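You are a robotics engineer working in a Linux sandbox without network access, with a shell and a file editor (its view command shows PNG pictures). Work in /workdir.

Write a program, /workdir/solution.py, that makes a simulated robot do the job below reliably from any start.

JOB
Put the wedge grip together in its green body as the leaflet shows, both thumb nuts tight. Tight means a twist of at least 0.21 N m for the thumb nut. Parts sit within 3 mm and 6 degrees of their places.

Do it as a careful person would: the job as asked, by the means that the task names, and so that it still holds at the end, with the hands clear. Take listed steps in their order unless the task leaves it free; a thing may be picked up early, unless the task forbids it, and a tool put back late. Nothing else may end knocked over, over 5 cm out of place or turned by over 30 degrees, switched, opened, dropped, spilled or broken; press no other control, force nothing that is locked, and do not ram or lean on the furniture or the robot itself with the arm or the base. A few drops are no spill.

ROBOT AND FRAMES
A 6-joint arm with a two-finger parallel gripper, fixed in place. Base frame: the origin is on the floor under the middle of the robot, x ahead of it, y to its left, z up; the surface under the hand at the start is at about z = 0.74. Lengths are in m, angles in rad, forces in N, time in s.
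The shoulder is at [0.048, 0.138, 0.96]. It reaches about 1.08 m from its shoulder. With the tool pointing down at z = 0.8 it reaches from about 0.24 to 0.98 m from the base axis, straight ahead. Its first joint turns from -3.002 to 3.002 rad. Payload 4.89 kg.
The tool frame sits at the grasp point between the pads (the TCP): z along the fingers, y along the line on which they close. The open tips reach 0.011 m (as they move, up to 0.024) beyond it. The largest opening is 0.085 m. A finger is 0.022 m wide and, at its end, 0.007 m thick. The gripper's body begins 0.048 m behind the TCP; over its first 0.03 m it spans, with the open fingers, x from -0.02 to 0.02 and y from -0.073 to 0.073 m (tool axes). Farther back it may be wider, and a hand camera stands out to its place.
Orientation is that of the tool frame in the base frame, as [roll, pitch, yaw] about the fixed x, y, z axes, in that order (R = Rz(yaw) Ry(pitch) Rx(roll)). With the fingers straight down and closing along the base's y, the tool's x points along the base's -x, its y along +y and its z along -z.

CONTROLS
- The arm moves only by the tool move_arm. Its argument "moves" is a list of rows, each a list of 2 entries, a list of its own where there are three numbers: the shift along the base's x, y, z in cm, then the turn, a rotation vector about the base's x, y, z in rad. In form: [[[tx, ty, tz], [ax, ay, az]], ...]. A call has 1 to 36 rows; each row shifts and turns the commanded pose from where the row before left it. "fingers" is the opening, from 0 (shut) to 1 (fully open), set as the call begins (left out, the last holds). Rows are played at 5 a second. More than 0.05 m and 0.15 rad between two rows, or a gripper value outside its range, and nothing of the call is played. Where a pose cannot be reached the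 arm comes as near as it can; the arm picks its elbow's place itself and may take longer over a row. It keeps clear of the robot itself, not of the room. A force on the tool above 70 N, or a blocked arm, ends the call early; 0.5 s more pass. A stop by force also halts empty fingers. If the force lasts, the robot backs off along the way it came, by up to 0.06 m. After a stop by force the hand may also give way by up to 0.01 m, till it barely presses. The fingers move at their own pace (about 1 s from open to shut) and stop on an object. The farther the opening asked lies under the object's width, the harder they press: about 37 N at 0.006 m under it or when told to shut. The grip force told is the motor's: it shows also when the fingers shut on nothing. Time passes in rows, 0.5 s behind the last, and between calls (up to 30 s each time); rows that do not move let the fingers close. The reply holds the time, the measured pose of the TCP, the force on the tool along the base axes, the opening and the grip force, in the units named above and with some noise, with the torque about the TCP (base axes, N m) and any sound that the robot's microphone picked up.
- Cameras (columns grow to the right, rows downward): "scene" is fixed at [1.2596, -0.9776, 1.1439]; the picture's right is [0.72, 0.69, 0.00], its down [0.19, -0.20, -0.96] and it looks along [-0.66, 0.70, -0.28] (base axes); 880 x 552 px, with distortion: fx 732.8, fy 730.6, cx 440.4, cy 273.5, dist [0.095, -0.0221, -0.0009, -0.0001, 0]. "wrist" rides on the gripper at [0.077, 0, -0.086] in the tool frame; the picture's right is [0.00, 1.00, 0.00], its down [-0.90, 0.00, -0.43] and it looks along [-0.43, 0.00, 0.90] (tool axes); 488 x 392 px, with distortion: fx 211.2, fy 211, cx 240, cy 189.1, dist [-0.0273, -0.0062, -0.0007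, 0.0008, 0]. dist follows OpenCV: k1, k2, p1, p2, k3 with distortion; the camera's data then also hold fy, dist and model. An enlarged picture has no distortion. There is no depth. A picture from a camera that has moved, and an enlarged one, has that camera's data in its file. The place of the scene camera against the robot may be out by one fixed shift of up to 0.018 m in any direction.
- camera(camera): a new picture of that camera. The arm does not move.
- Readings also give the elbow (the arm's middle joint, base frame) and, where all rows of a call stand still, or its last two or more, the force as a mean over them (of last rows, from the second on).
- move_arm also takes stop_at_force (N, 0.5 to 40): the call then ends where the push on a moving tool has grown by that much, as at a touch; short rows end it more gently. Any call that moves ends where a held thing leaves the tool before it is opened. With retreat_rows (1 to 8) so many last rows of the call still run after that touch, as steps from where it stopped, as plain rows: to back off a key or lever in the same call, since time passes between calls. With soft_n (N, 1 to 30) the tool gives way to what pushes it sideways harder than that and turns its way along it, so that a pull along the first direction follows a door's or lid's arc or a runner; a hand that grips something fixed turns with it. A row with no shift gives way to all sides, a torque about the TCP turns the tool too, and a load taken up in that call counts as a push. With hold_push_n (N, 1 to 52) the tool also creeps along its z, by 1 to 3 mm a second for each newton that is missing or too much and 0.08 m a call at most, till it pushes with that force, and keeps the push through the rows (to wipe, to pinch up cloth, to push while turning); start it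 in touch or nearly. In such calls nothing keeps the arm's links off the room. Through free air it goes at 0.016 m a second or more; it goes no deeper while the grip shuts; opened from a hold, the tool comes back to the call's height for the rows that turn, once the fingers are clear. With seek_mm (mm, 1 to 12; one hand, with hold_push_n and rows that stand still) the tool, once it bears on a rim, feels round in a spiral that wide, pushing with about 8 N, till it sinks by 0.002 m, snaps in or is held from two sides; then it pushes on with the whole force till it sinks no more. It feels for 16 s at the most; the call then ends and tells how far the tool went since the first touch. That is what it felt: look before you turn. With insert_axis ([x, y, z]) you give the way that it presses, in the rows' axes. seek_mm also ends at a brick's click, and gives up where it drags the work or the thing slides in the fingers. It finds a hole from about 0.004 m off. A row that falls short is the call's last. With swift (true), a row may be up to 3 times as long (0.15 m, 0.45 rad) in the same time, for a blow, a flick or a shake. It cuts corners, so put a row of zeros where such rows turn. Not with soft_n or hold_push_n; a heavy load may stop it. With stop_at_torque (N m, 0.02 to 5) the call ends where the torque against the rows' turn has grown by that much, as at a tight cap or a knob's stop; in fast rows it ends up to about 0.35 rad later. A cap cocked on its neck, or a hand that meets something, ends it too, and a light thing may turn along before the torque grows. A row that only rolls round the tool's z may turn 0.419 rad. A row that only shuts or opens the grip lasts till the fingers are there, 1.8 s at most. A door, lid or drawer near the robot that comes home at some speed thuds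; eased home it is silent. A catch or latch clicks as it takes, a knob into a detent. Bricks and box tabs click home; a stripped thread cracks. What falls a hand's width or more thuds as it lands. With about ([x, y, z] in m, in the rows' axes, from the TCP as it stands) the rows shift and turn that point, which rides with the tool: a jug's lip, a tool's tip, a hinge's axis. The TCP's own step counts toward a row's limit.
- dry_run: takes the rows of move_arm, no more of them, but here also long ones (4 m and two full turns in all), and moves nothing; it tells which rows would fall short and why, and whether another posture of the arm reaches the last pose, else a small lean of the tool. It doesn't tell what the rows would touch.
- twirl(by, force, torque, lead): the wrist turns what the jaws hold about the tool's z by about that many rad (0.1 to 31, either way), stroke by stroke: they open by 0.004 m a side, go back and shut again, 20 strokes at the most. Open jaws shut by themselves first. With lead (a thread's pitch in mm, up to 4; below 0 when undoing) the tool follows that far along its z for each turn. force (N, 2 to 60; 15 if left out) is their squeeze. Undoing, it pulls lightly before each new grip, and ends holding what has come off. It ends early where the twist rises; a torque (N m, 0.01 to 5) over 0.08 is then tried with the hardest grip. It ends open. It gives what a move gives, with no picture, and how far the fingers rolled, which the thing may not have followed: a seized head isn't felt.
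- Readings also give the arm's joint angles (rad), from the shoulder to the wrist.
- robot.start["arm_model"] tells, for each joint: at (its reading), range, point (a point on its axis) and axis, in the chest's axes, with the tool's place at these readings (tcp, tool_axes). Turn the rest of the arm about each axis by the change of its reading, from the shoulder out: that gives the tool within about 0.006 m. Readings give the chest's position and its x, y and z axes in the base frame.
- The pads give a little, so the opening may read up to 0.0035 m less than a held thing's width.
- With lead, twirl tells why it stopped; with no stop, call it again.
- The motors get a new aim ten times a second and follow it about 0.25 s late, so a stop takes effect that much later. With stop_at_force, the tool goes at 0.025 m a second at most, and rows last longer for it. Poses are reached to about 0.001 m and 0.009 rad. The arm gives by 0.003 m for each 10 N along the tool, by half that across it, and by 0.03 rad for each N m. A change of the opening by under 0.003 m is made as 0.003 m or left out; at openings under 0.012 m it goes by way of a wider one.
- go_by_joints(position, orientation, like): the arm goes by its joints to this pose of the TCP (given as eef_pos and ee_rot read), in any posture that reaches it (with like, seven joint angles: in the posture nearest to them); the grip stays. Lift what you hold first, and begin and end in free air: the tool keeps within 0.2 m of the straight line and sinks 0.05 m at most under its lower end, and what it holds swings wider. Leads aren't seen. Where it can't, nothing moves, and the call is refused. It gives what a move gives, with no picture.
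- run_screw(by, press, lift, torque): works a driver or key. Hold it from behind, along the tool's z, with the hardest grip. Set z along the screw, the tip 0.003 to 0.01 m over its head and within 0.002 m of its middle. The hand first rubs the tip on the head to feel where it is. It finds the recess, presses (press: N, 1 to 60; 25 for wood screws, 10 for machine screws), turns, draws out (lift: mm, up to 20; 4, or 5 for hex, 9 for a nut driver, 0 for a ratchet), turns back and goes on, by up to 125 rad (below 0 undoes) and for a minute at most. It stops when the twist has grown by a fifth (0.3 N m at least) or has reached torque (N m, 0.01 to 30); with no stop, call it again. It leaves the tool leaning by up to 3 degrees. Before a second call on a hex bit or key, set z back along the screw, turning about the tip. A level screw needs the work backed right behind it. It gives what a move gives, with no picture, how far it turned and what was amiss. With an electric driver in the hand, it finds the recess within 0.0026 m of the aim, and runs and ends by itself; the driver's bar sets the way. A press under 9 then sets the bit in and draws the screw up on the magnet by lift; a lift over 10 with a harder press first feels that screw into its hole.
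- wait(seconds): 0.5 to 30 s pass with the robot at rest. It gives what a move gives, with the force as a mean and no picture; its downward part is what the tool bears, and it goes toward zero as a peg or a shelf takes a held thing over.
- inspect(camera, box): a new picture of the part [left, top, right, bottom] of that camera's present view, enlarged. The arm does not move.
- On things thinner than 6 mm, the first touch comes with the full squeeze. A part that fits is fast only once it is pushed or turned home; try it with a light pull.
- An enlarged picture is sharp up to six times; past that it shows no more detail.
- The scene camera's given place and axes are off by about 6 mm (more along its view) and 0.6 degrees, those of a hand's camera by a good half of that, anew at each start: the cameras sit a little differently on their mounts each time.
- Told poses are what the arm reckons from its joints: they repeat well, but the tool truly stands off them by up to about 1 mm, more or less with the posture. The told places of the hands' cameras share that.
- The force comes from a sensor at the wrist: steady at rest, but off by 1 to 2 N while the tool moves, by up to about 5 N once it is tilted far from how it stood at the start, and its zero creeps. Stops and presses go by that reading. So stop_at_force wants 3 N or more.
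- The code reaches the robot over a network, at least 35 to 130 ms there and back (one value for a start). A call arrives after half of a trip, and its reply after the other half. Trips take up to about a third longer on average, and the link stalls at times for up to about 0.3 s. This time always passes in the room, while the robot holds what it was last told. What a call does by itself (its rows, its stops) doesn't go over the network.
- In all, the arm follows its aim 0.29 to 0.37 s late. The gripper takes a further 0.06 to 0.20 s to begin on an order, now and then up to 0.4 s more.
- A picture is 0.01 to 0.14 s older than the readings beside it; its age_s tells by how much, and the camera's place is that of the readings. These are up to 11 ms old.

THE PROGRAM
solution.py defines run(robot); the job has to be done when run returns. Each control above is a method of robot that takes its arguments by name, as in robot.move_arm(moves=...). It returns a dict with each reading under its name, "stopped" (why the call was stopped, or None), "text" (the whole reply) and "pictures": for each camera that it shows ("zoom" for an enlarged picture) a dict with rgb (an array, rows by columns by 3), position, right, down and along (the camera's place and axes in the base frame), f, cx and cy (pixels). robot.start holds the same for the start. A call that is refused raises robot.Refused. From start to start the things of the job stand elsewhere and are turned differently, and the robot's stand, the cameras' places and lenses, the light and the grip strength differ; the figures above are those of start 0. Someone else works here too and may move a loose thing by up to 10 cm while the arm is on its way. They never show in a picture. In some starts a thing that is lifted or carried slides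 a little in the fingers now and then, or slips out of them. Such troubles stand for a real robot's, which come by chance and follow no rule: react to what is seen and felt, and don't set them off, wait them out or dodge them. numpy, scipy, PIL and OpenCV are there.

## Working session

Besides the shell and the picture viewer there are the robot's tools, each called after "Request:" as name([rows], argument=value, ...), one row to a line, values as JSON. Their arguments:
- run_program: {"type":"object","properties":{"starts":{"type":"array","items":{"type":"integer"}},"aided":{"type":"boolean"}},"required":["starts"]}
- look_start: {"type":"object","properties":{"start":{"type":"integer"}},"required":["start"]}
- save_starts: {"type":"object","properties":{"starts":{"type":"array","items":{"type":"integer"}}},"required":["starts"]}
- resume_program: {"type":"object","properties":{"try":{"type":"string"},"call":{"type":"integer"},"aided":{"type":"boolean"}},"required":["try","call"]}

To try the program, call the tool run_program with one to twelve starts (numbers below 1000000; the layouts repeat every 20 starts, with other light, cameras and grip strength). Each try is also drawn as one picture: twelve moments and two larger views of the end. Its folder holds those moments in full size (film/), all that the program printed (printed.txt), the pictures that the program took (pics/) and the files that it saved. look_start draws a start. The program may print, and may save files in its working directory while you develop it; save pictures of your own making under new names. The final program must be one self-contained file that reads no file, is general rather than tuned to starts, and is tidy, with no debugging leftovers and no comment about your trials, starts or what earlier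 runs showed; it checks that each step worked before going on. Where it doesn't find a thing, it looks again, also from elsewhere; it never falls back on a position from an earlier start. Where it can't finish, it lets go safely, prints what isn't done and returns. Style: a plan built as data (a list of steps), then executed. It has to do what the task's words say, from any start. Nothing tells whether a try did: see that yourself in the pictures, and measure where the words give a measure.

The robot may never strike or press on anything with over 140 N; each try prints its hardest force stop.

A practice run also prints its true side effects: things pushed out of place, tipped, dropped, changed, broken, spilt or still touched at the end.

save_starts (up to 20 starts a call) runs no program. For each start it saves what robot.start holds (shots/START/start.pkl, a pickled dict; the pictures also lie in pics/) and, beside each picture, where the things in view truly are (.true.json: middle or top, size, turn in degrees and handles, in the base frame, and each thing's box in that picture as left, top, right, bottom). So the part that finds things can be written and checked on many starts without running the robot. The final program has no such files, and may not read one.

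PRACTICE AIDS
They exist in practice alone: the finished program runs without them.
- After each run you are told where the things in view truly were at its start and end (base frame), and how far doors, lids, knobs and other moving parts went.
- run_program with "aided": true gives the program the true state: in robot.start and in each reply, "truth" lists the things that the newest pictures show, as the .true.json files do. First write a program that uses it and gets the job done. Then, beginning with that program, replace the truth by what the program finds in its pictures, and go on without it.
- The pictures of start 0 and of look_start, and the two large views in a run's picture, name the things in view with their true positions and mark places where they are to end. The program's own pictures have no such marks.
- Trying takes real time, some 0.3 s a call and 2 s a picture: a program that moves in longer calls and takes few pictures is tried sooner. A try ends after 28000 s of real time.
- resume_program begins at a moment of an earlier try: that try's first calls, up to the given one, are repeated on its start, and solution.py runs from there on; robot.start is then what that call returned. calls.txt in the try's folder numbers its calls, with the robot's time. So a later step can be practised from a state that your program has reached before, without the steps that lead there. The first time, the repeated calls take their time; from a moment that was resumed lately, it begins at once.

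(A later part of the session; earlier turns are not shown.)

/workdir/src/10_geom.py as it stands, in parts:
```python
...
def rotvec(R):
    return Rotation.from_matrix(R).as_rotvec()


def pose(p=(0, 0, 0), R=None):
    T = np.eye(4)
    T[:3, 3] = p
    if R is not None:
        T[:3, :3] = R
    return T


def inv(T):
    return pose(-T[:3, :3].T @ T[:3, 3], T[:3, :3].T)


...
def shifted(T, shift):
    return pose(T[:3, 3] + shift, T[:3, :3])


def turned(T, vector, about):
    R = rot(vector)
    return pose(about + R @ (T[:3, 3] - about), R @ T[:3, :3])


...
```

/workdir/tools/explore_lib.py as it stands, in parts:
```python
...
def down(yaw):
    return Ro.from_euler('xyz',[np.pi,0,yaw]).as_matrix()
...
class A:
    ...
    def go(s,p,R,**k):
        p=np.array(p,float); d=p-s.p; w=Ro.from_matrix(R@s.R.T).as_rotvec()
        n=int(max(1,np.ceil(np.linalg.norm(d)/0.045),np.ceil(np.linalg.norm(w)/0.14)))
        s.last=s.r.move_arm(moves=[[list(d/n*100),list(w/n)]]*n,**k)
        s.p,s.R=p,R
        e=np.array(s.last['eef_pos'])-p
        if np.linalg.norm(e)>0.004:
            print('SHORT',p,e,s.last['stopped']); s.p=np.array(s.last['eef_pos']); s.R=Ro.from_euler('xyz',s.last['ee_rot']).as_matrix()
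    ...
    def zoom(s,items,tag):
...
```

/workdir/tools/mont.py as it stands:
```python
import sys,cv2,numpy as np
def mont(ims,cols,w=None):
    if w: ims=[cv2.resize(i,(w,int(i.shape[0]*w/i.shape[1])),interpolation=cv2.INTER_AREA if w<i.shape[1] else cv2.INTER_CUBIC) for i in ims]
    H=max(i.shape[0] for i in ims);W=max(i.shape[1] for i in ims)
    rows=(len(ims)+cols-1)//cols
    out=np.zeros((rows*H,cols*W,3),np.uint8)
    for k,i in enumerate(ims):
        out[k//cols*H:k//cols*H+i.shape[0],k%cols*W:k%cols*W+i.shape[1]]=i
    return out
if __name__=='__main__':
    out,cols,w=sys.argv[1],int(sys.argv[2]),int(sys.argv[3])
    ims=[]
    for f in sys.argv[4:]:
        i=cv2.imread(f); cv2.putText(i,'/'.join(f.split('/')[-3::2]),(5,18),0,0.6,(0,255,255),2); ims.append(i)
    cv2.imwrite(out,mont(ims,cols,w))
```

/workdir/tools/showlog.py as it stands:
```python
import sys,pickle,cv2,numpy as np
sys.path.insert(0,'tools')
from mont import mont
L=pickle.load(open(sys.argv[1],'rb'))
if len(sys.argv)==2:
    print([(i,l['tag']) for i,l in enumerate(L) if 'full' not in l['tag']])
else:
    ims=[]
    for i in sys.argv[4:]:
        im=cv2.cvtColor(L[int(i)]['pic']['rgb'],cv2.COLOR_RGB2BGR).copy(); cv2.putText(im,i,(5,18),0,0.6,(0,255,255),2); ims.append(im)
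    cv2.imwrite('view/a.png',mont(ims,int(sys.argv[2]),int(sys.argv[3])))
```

View /workdir/view/a.png

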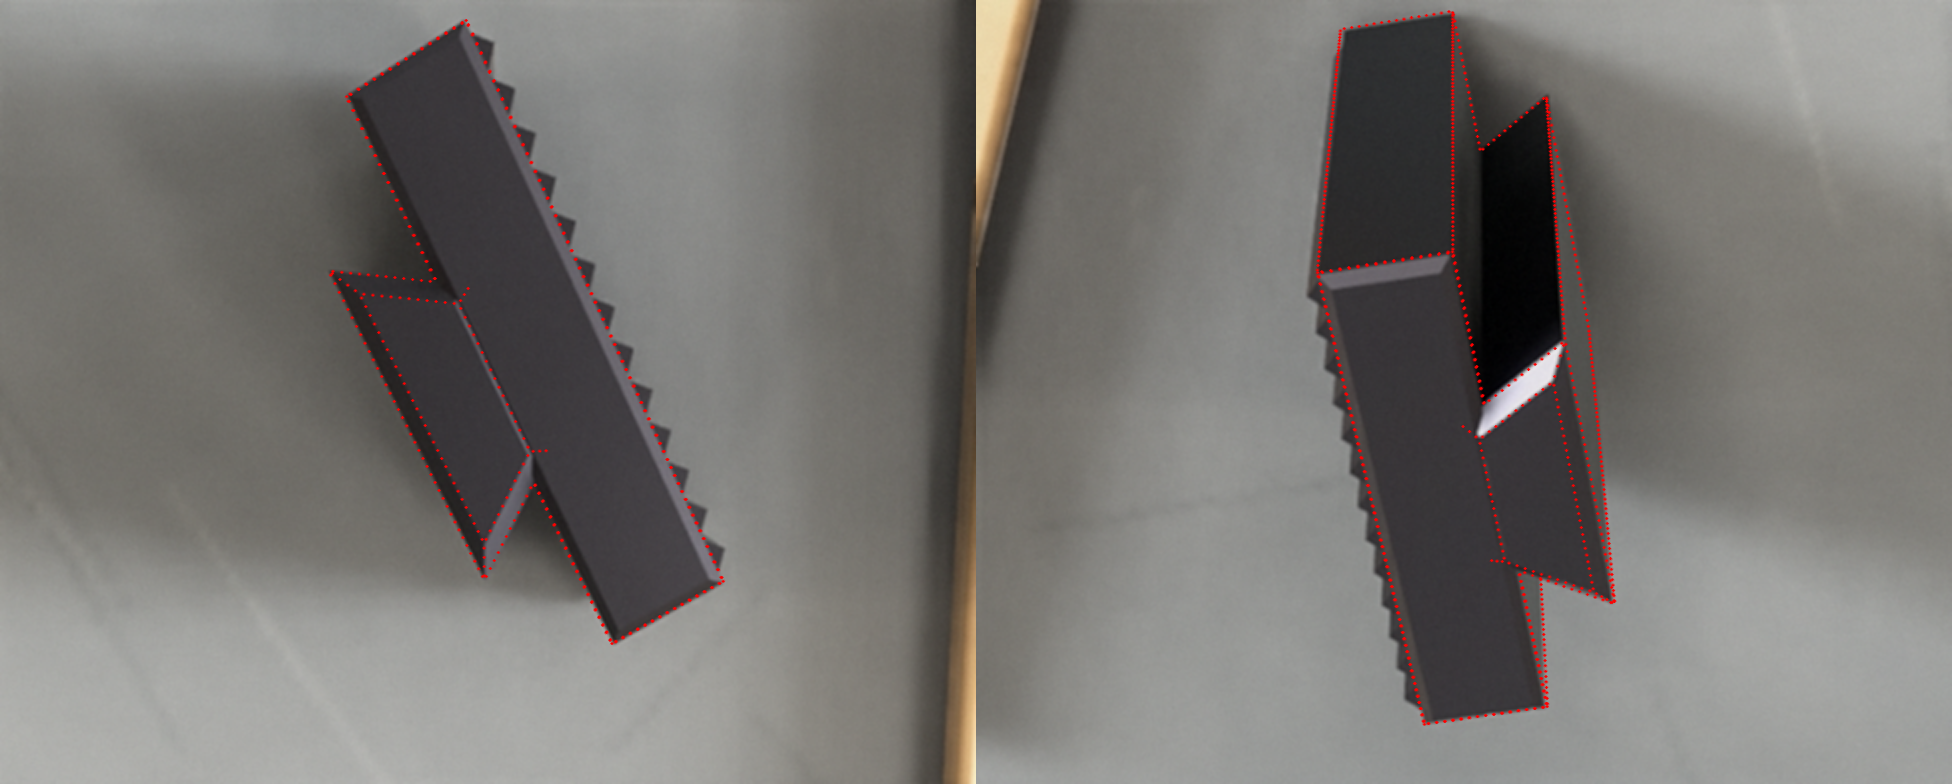

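```bash
cd /workdir
cat > tools/chk.py <<'EOF'
exec(open('src/10_geom.py').read())
import pickle
L=pickle.load(open('runs/004_start0/log.pkl','rb'))
M=[];F=[]
am=pickle.load(open('shots/0/start.pkl','rb'))['arm_model']
def fk(q):
    T=np.eye(4)
    for i in (0,1,3,4,5,6):
        T=T@turned(np.eye(4),np.array(am['axis'][i])*(q[i]-am['at'][i]),np.array(am['point'][i]))
    return shifted(T@pose(am['tcp'],np.array(am['tool_axes']).T),[0,0,0.96])
for l in L:
    if 'full' not in l['tag']: continue
    p=l['pic']; C=pose(p['position'],np.c_[p['right'],p['down'],p['along']])
    T=pose(l['pos'],Rotation.from_euler('xyz',l['rot']).as_matrix())
    m=inv(T)@C; M.append(np.r_[m[:3,3]*1e3,rotvec(m[:3,:3])*1e3])
    f=inv(T)@fk(l['q']); F.append(np.r_[f[:3,3]*1e3,rotvec(f[:3,:3])*1e3])
M=np.array(M);print(M.mean(0).round(2),M.std(0).round(2));F=np.array(F);print(F.mean(0).round(2),F.std(0).round(2))
print(m.round(4))
for s in (1,3,9):
    d=pickle.load(open(f'shots/{s}/start.pkl','rb'));p=d['pictures']['wrist']
    C=pose(p['position'],np.c_[p['right'],p['down'],p['along']]);T=pose(d['eef_pos'],Rotation.from_euler('xyz',d['ee_rot']).as_matrix())
    print((inv(T)@C).round(4)[:3].tolist(),{k:p[k] for k in p if k not in('rgb','position','right','down','along')}, d['arm_model']['point'][0],d['arm_model']['range'])
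EOF
python3 tools/chk.py
```

```text
[ 7.68500e+01 -3.00000e-02 -8.62800e+01 -3.49790e+02 -3.48750e+02
  1.54188e+03] [0.17 0.17 0.16 1.57 1.8  0.77]
[ 0.12 -0.07  0.   -0.14  0.26  0.01] [0.35 0.38 0.49 1.04 0.89 1.01]
[[ 5.000e-04 -9.020e-01 -4.319e-01  7.690e-02]
 [ 1.000e+00 -6.000e-04  2.400e-03 -0.000e+00]
 [-2.400e-03 -4.319e-01  9.020e-01 -8.620e-02]
 [ 0.000e+00  0.000e+00  0.000e+00  1.000e+00]]
[[-0.0002, -0.9031, -0.4294, 0.077], [1.0, -0.0001, -0.0003, -0.0], [0.0003, -0.4294, 0.9031, -0.0862]] {'f': 211.2, 'cx': 240.0, 'cy': 189.1, 'fy': 211.0, 'dist': array([-0.0273, -0.0062, -0.0007,  0.0008,  0.    ]), 'model': 'radial', 'age_s': 0.119} [0.06, 0.0, 0.0] [[-2.96706, 2.96706], [-1.65806, 1.95477], [0.0, 0.0], [0.03491, 2.86234], [-1.15192, 4.76475], [-2.96706, 2.96706], [-3.05433, 3.05433]]
[[0.0009, -0.9031, -0.4297, 0.077], [1.0, 0.0005, 0.0008, 0.0003], [-0.0005, -0.4297, 0.9031, -0.0864]] {'f': 211.2, 'cx': 240.0, 'cy': 189.1, 'fy': 211.0, 'dist': array([-0.0273, -0.0062, -0.0007,  0.0008,  0.    ]), 'model': 'radial', 'age_s': 0.027} [0.06, 0.0, 0.0] [[-2.96706, 2.96706], [-1.65806, 1.95477], [0.0, 0.0], [0.03491, 2.86234], [-1.15192, 4.76475], [-2.96706, 2.96706], [-3.05433, 3.05433]]
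[[0.0005, -0.9031, -0.4295, 0.0767], [1.0, 0.0002, 0.0009, -0.0], [-0.0007, -0.4295, 0.9031, -0.0865]] {'f': 211.2, 'cx': 240.0, 'cy': 189.1, 'fy': 211.0, 'dist': array([-0.0273, -0.0062, -0.0007,  0.0008,  0.    ]), 'model': 'radial', 'age_s': 0.027} [0.06, 0.0, 0.0] [[-2.96706, 2.96706], [-1.65806, 1.95477], [0.0, 0.0], [0.03491, 2.86234], [-1.15192, 4.76475], [-2.96706, 2.96706], [-3.05433, 3.05433]]
```

```bash
cd /workdir; cat tools/explore_lib.py > solution.py; cat >> solution.py <<'EOF'
def run(robot):
    a=A(robot)
    def rep(tag,r): print(tag,r['stopped'],r['time'],r['eef_pos'],r['ee_rot'],r['ft_force'],r['wrist_torque'],r['gripper_width'],r['grip_force'])
    def scene(P,half,tag):
        pic=robot.start['pictures']['scene']
        v=np.array(P)-pic['position']; z=v@pic['along']
        u=pic['cx']+pic['f']*(v@pic['right'])/z; w=pic['cy']+pic['f']*(v@pic['down'])/z
        h=half*pic['f']/z
        r=robot.inspect(camera='scene',box=[max(0,int(u-h*1.6)),max(0,int(w-h)),min(880,int(u+h*1.6)),min(552,int(w+h))])
        a.log.append(dict(tag=tag,pic=r['pictures']['zoom'],pos=a.last['eef_pos'],rot=a.last['ee_rot'],w=a.last['gripper_width']))
    a.go([0.72,-0.1,1.0],down(np.pi))
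    a.go([0.76,-0.3,0.86],down(np.pi))
    Z=[[0,0,0],[0,0,0]]
    for yaw in (np.pi*0.75,):
        a.go([0.76,-0.3,0.82],down(yaw))
        for f in (1.0,0.5,0.1):
            a.last=robot.move_arm(moves=[Z]*5,fingers=f); rep('fing',a.last)
            scene(a.p+[0,0,0.05],0.10,'grip')
            a.zoom([(a.p,0.06)],'fingers')
    a.go([0.76,-0.3,0.82],down(np.pi*1.25))
    scene(a.p+[0,0,0.06],0.12,'grip')
    a.go([0.76,-0.3,0.80],down(np.pi))
    # small moves
    for d in (0.02,0.02,0.02,-0.02,-0.02,-0.02,0.05,-0.05,0.1,-0.1):
        r=robot.move_arm(moves=[[[d,d,0],[0,0,d/10]],Z]); rep('small %s'%d,r)
    rep('wait',robot.wait(seconds=2))
    # touches
    for f in (1.0,0.5,0.25,0.0):
        robot.move_arm(moves=[Z]*6,fingers=f)
        r=robot.move_arm(moves=[[[0,0,-0.2],[0,0,0]]]*30,stop_at_force=4); rep('touch %s'%f,r)
        rep('wait',robot.wait(seconds=0.5))
        for k in range(3):
            r=robot.move_arm(moves=[[[0,0,-0.05],[0,0,0]],Z,Z]); rep('  press',r)
        r=robot.move_arm(moves=[[[0,0,(0.80-r['eef_pos'][2])*100/2],[0,0,0]]]*2); rep('up',r)
    print(r['text'])
    pickle.dump(a.log,open('log.pkl','wb'))
EOF
```

```text
(no output)
```

Request:
run_program(starts=[0])

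```text
start 0: the program ran to its end; ended at 93 s after 60 calls; force stops 0; side effects: none; picture: runs/005_start0/film.png
truly, at the start (base frame, m): pusher block middle [0.538, -0.658, 0.757], turned 17.0 degrees; jaw carrier middle [0.588, -0.563, 0.765], turned -89.0 degrees; toothed jaw middle [0.765, -0.528, 0.759], turned 28.0 degrees; jaw carrier middle [0.49, -0.193, 0.757], turned -106.0 degrees; toothed jaw middle [0.411, -0.489, 0.759], turned 159.0 degrees; guide pin middle [0.5, -0.055, 0.773], turned 90.0 degrees; keeper plate middle [0.672, -0.045, 0.76], turned -90.0 degrees; guide pin middle [0.5, 0.005, 0.773], turned 90.0 degrees; keeper plate middle [0.598, -0.045, 0.76], turned 90.0 degrees; thumb nut middle [0.66, 0.065, 0.758], turned 90.0 degrees; thumb nut middle [0.596, 0.082, 0.758], turned 50.0 degrees; blue t-shirt middle [0.539, 0.233, 0.79], its own corners (two of the hem, then the upper outer ends) [[0.497, 0.137, 0.746], [0.515, 0.168, 0.745], [0.579, 0.137, 0.774], [0.565, 0.138, 0.748]], the middle of its top edge [0.56, 0.289, 0.825], 12% lying open; laundry tub middle [0.545, 0.238, 0.78], turned 90.0 degrees; pin board middle [0.59, 0.005, 0.754], turned 90.0 degrees
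truly, at the end (base frame, m): pusher block middle [0.538, -0.658, 0.757], turned 17.0 degrees; jaw carrier middle [0.588, -0.563, 0.765], turned -89.0 degrees; toothed jaw middle [0.765, -0.528, 0.759], turned 28.0 degrees; jaw carrier middle [0.49, -0.193, 0.757], turned -106.0 degrees; toothed jaw middle [0.411, -0.489, 0.759], turned 159.0 degrees; guide pin middle [0.5, -0.055, 0.773], turned 90.0 degrees; keeper plate middle [0.672, -0.045, 0.76], turned -90.0 degrees; guide pin middle [0.5, 0.005, 0.773], turned 90.0 degrees; keeper plate middle [0.598, -0.045, 0.76], turned 90.0 degrees; thumb nut middle [0.66, 0.065, 0.758], turned 90.0 degrees; thumb nut middle [0.596, 0.082, 0.758], turned 50.0 degrees; grip body middle [0.599, -0.25, 0.774], turned 90.0 degrees; jaw board middle [0.599, -0.505, 0.744], turned 91.0 degrees; pin board middle [0.59, 0.005, 0.754], turned 90.0 degrees; wedge grip leaflet middle [0.339, -0.207, 0.873], turned 92.0 degrees
 press None 62.5 [0.7594, -0.2992, 0.762] [-3.138, 0.0, 3.141] [-0.4, 1.2, 0.9] [-0.14, -0.05, 0.0] 0.0432 0.0
  press None 63.8 [0.7594, -0.2993, 0.7619] [-3.14, 0.0, 3.141] [-0.3, 0.8, 3.2] [-0.07, -0.02, 0.01] 0.0432 0.2
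  press None 65.2 [0.7594, -0.2993, 0.7619] [-3.14, 0.0, 3.141] [-0.6, 1.0, 3.4] [-0.12, -0.07, 0.01] 0.0432 0.5
up None 66.4 [0.7596, -0.2994, 0.7993] [-3.138, 0.002, 3.141] [-0.2, 0.8, -0.2] [-0.11, -0.02, 0.0] 0.0432 0.0
touch 0.25 stopped in row 20: the force on the tool changed by as much as was asked; the commanded pose now lies on the row's line, as far along as the tool got 73.4 [0.7595, -0.2995, 0.7641] [-3.138, 0.0, 3.141] [-0.3, 1.6, 1.6] [-0.21, -0.06, 0.01] 0.0213 0.1
wait None 74.5 [0.7595, -0.2995, 0.7641] [-3.138, 0.002, 3.141] [-0.7, 2.0, 1.3] [-0.27, -0.1, 0.0] 0.0213 0.1
  press None 75.9 [0.7595, -0.2995, 0.764] [-3.14, 0.0, 3.141] [-0.6, 1.9, 3.4] [-0.22, -0.04, 0.01] 0.0213 0.5
  press None 77.2 [0.7595, -0.2995, 0.764] [-3.14, 0.0, 3.141] [-0.6, 1.8, 3.2] [-0.2, -0.05, 0.0] 0.0213 0.2
  press None 78.6 [0.7595, -0.2996, 0.764] [-3.14, 0.002, 3.141] [-1.2, 1.8, 5.3] [-0.15, -0.02, -0.01] 0.0216 0.1
up None 79.8 [0.7591, -0.2995, 0.7984] [-3.14, 0.0, 3.141] [0.0, 0.3, -0.4] [-0.05, 0.01, -0.01] 0.0213 0.1
touch 0.0 stopped in row 20: the force on the tool changed by as much as was asked; the commanded pose now lies on the row's line, as far along as the tool got 86.7 [0.7598, -0.2995, 0.7639] [-3.14, 0.0, 3.141] [-0.5, 0.6, 0.4] [-0.09, -0.08, 0.01] 0.0 26.9
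wait None 87.8 [0.7598, -0.2995, 0.7639] [-3.14, 0.0, 3.141] [-0.8, 1.0, 0.4] [-0.12, -0.12, 0.01] 0.0 26.7
  press None 89.2 [0.7598, -0.2995, 0.7639] [-3.14, 0.0, 3.141] [-0.8, 0.6, 0.1] [-0.08, -0.13, 0.01] 0.0 26.7
  press None 90.5 [0.7598, -0.2995, 0.7639] [-3.14, 0.0, 3.141] [-0.8, 0.8, 2.9] [-0.07, -0.09, 0.01] 0.0 26.5
  press None 91.9 [0.7598, -0.2995, 0.7639] [-3.14, 0.0, 3.141] [-1.1, 1.1, 2.6] [-0.13, -0.1, 0.01] 0.0 26.6
up None 93.0 [0.7595, -0.2991, 0.7982] [-3.14, 0.0, 3.141] [-0.3, 1.3, 0.4] [-0.19, -0.03, -0.01] 0.0 26.9
time: 93.0
eef_pos: [0.7595, -0.2991, 0.7982]
ee_rot: [-3.14, 0.0, 3.141]
ft_force: [-0.3, 1.3, 0.4]
wrist_torque: [-0.19, -0.03, -0.01]
gripper_width: 0.0
grip_force: 26.9
joint angles: [-0.581, 0.834, 0.0, 1.288, 2.124, 1.573, -0.581]
elbow: [0.3272, -0.167, 1.245]
joints allow a turn about the tool's z of: [3.491, -2.443]
chest position: [-0.0002, -0.0, 0.96]
chest axes: [[1.0, 0.0, 0.0], [0.0, 1.0, 0.0], [0.0, 0.0, 1.0]]
```

```bash
cd /workdir; head -28 runs/005_start0/printed.txt | cut -c1-260 | sed 's/the force on the tool changed.*got//'; python3 tools/showlog.py runs/005_start0/log.pkl 3 620 0 3 6 9 2 5
```

```text
fing None 8.3 [0.7599, -0.2996, 0.8195] [-3.141, -0.003, 2.356] [0.4, 1.2, 0.6] [-0.18, 0.04, 0.0] 0.0853 0.1
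fing None 12.1 [0.7599, -0.2996, 0.8195] [-3.141, -0.003, 2.356] [0.0, 0.8, 0.5] [-0.12, 0.0, -0.01] 0.0432 0.1
fing None 15.9 [0.7599, -0.2996, 0.8195] [-3.141, -0.003, 2.356] [0.4, 1.1, 0.8] [-0.17, 0.05, 0.0] 0.0081 0.0
small 0.02 None 23.8 [0.7597, -0.2997, 0.8002] [3.14, -0.005, 3.141] [0.4, 0.6, 0.9] [-0.09, 0.07, 0.01] 0.0081 0.0
small 0.02 None 24.9 [0.7604, -0.299, 0.7999] [3.14, -0.005, 3.141] [0.3, 0.7, 0.9] [-0.11, 0.05, 0.01] 0.0081 0.0
small 0.02 None 26.1 [0.7605, -0.2992, 0.8001] [-3.138, 0.0, -3.136] [0.3, 0.6, 1.2] [-0.09, 0.06, 0.0] 0.0081 0.2
small -0.02 None 27.3 [0.7604, -0.2992, 0.8] [-3.138, 0.0, -3.136] [0.0, 0.5, 1.1] [-0.07, 0.01, 0.0] 0.0081 0.1
small -0.02 None 28.4 [0.7604, -0.2992, 0.8] [-3.138, 0.0, -3.136] [0.2, 0.6, 0.9] [-0.09, 0.03, 0.0] 0.0081 0.0
small -0.02 None 29.6 [0.7598, -0.2999, 0.8002] [-3.138, 0.0, -3.136] [0.3, 0.5, -0.2] [-0.07, 0.05, 0.0] 0.0081 0.1
small 0.05 None 30.8 [0.7604, -0.2992, 0.8001] [-3.138, 0.0, -3.136] [0.3, 1.4, 0.0] [-0.21, 0.04, 0.01] 0.0081 0.3
small -0.05 None 31.9 [0.7598, -0.3, 0.8] [-3.138, 0.0, -3.136] [-0.1, 1.6, 0.2] [-0.24, -0.01, 0.01] 0.0081 0.0
small 0.1 None 33.1 [0.7606, -0.298, 0.8001] [-3.138, 0.0, -3.136] [-0.5, 1.0, 1.5] [-0.15, -0.08, 0.0] 0.0081 0.0
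small -0.1 None 34.2 [0.7598, -0.2991, 0.8003] [-3.138, 0.0, -3.136] [0.1, 0.5, 1.3] [-0.07, 0.03, 0.0] 0.0081 0.1
wait None 36.8 [0.7598, -0.299, 0.8002] [-3.138, 0.0, -3.136] [0.1, 0.6, 0.8] [-0.09, 0.01, -0.01] 0.0081 0.0
touch 1.0 stopped in row 28:  46.2 [0.7598, -0.2991, 0.7508] [-3.139, 0.0, 3.141] [0.2, 1.0, 2.2] [-0.11, 0.01, -0.01] 0.0853 0.5
wait None 47.3 [0.7598, -0.2991, 0.7508] [-3.139, 0.0, 3.141] [-0.2, 0.9, 1.7] [-0.09, -0.02, 0.0] 0.0853 0.4
  press None 48.6 [0.7598, -0.2992, 0.7507] [-3.141, 0.0, 3.142] [0.0, 0.7, 3.8] [-0.06, -0.01, -0.01] 0.0853 0.4
  press None 50.0 [0.7598, -0.2992, 0.7507] [-3.141, 0.0, 3.142] [0.6, 0.3, 3.9] [-0.03, 0.04, -0.01] 0.0853 1.1
  press None 51.4 [0.7598, -0.2992, 0.7506] [-3.141, 0.0, 3.142] [-0.7, 1.0, 5.8] [-0.05, -0.02, 0.01] 0.0853 0.8
up None 52.5 [0.7595, -0.2994, 0.7982] [-3.138, 0.002, 3.141] [-0.4, 1.4, 0.3] [-0.2, -0.05, -0.01] 0.0853 0.1
touch 0.5 stopped in row 21:  60.0 [0.7594, -0.2992, 0.7619] [-3.14, 0.0, 3.141] [-0.2, 1.3, 0.9] [-0.17, -0.05, 0.0] 0.0432 0.0
wait None 61.1 [0.7594, -0.2992, 0.762] [-3.138, 0.0, 3.141] [-0.4, 1.1, 1.3] [-0.14, -0.06, 0.0] 0.0432 0.0
  press None 62.5 [0.7594, -0.2992, 0.762] [-3.138, 0.0, 3.141] [-0.4, 1.2, 0.9] [-0.14, -0.05, 0.0] 0.0432 0.0
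  press None 63.8 [0.7594, -0.2993, 0.7619] [-3.14, 0.0, 3.141] [-0.3, 0.8, 3.2] [-0.07, -0.02, 0.01] 0.0432 0.2
  press None 65.2 [0.7594, -0.2993, 0.7619] [-3.14, 0.0, 3.141] [-0.6, 1.0, 3.4] [-0.12, -0.07, 0.01] 0.0432 0.5
up None 66.4 [0.7596, -0.2994, 0.7993] [-3.138, 0.002, 3.141] [-0.2, 0.8, -0.2] [-0.11, -0.02, 0.0] 0.0432 0.0
touch 0.25 stopped in row 20:  73.4 [0.7595, -0.2995, 0.7641] [-3.138, 0.0, 3.141] [-0.3, 1.6, 1.6] [-0.21, -0.06, 0.01] 0.0213 0.
wait None 74.5 [0.7595, -0.2995, 0.7641] [-3.138, 0.002, 3.141] [-0.7, 2.0, 1.3] [-0.27, -0.1, 0.0] 0.0213 0.1
```

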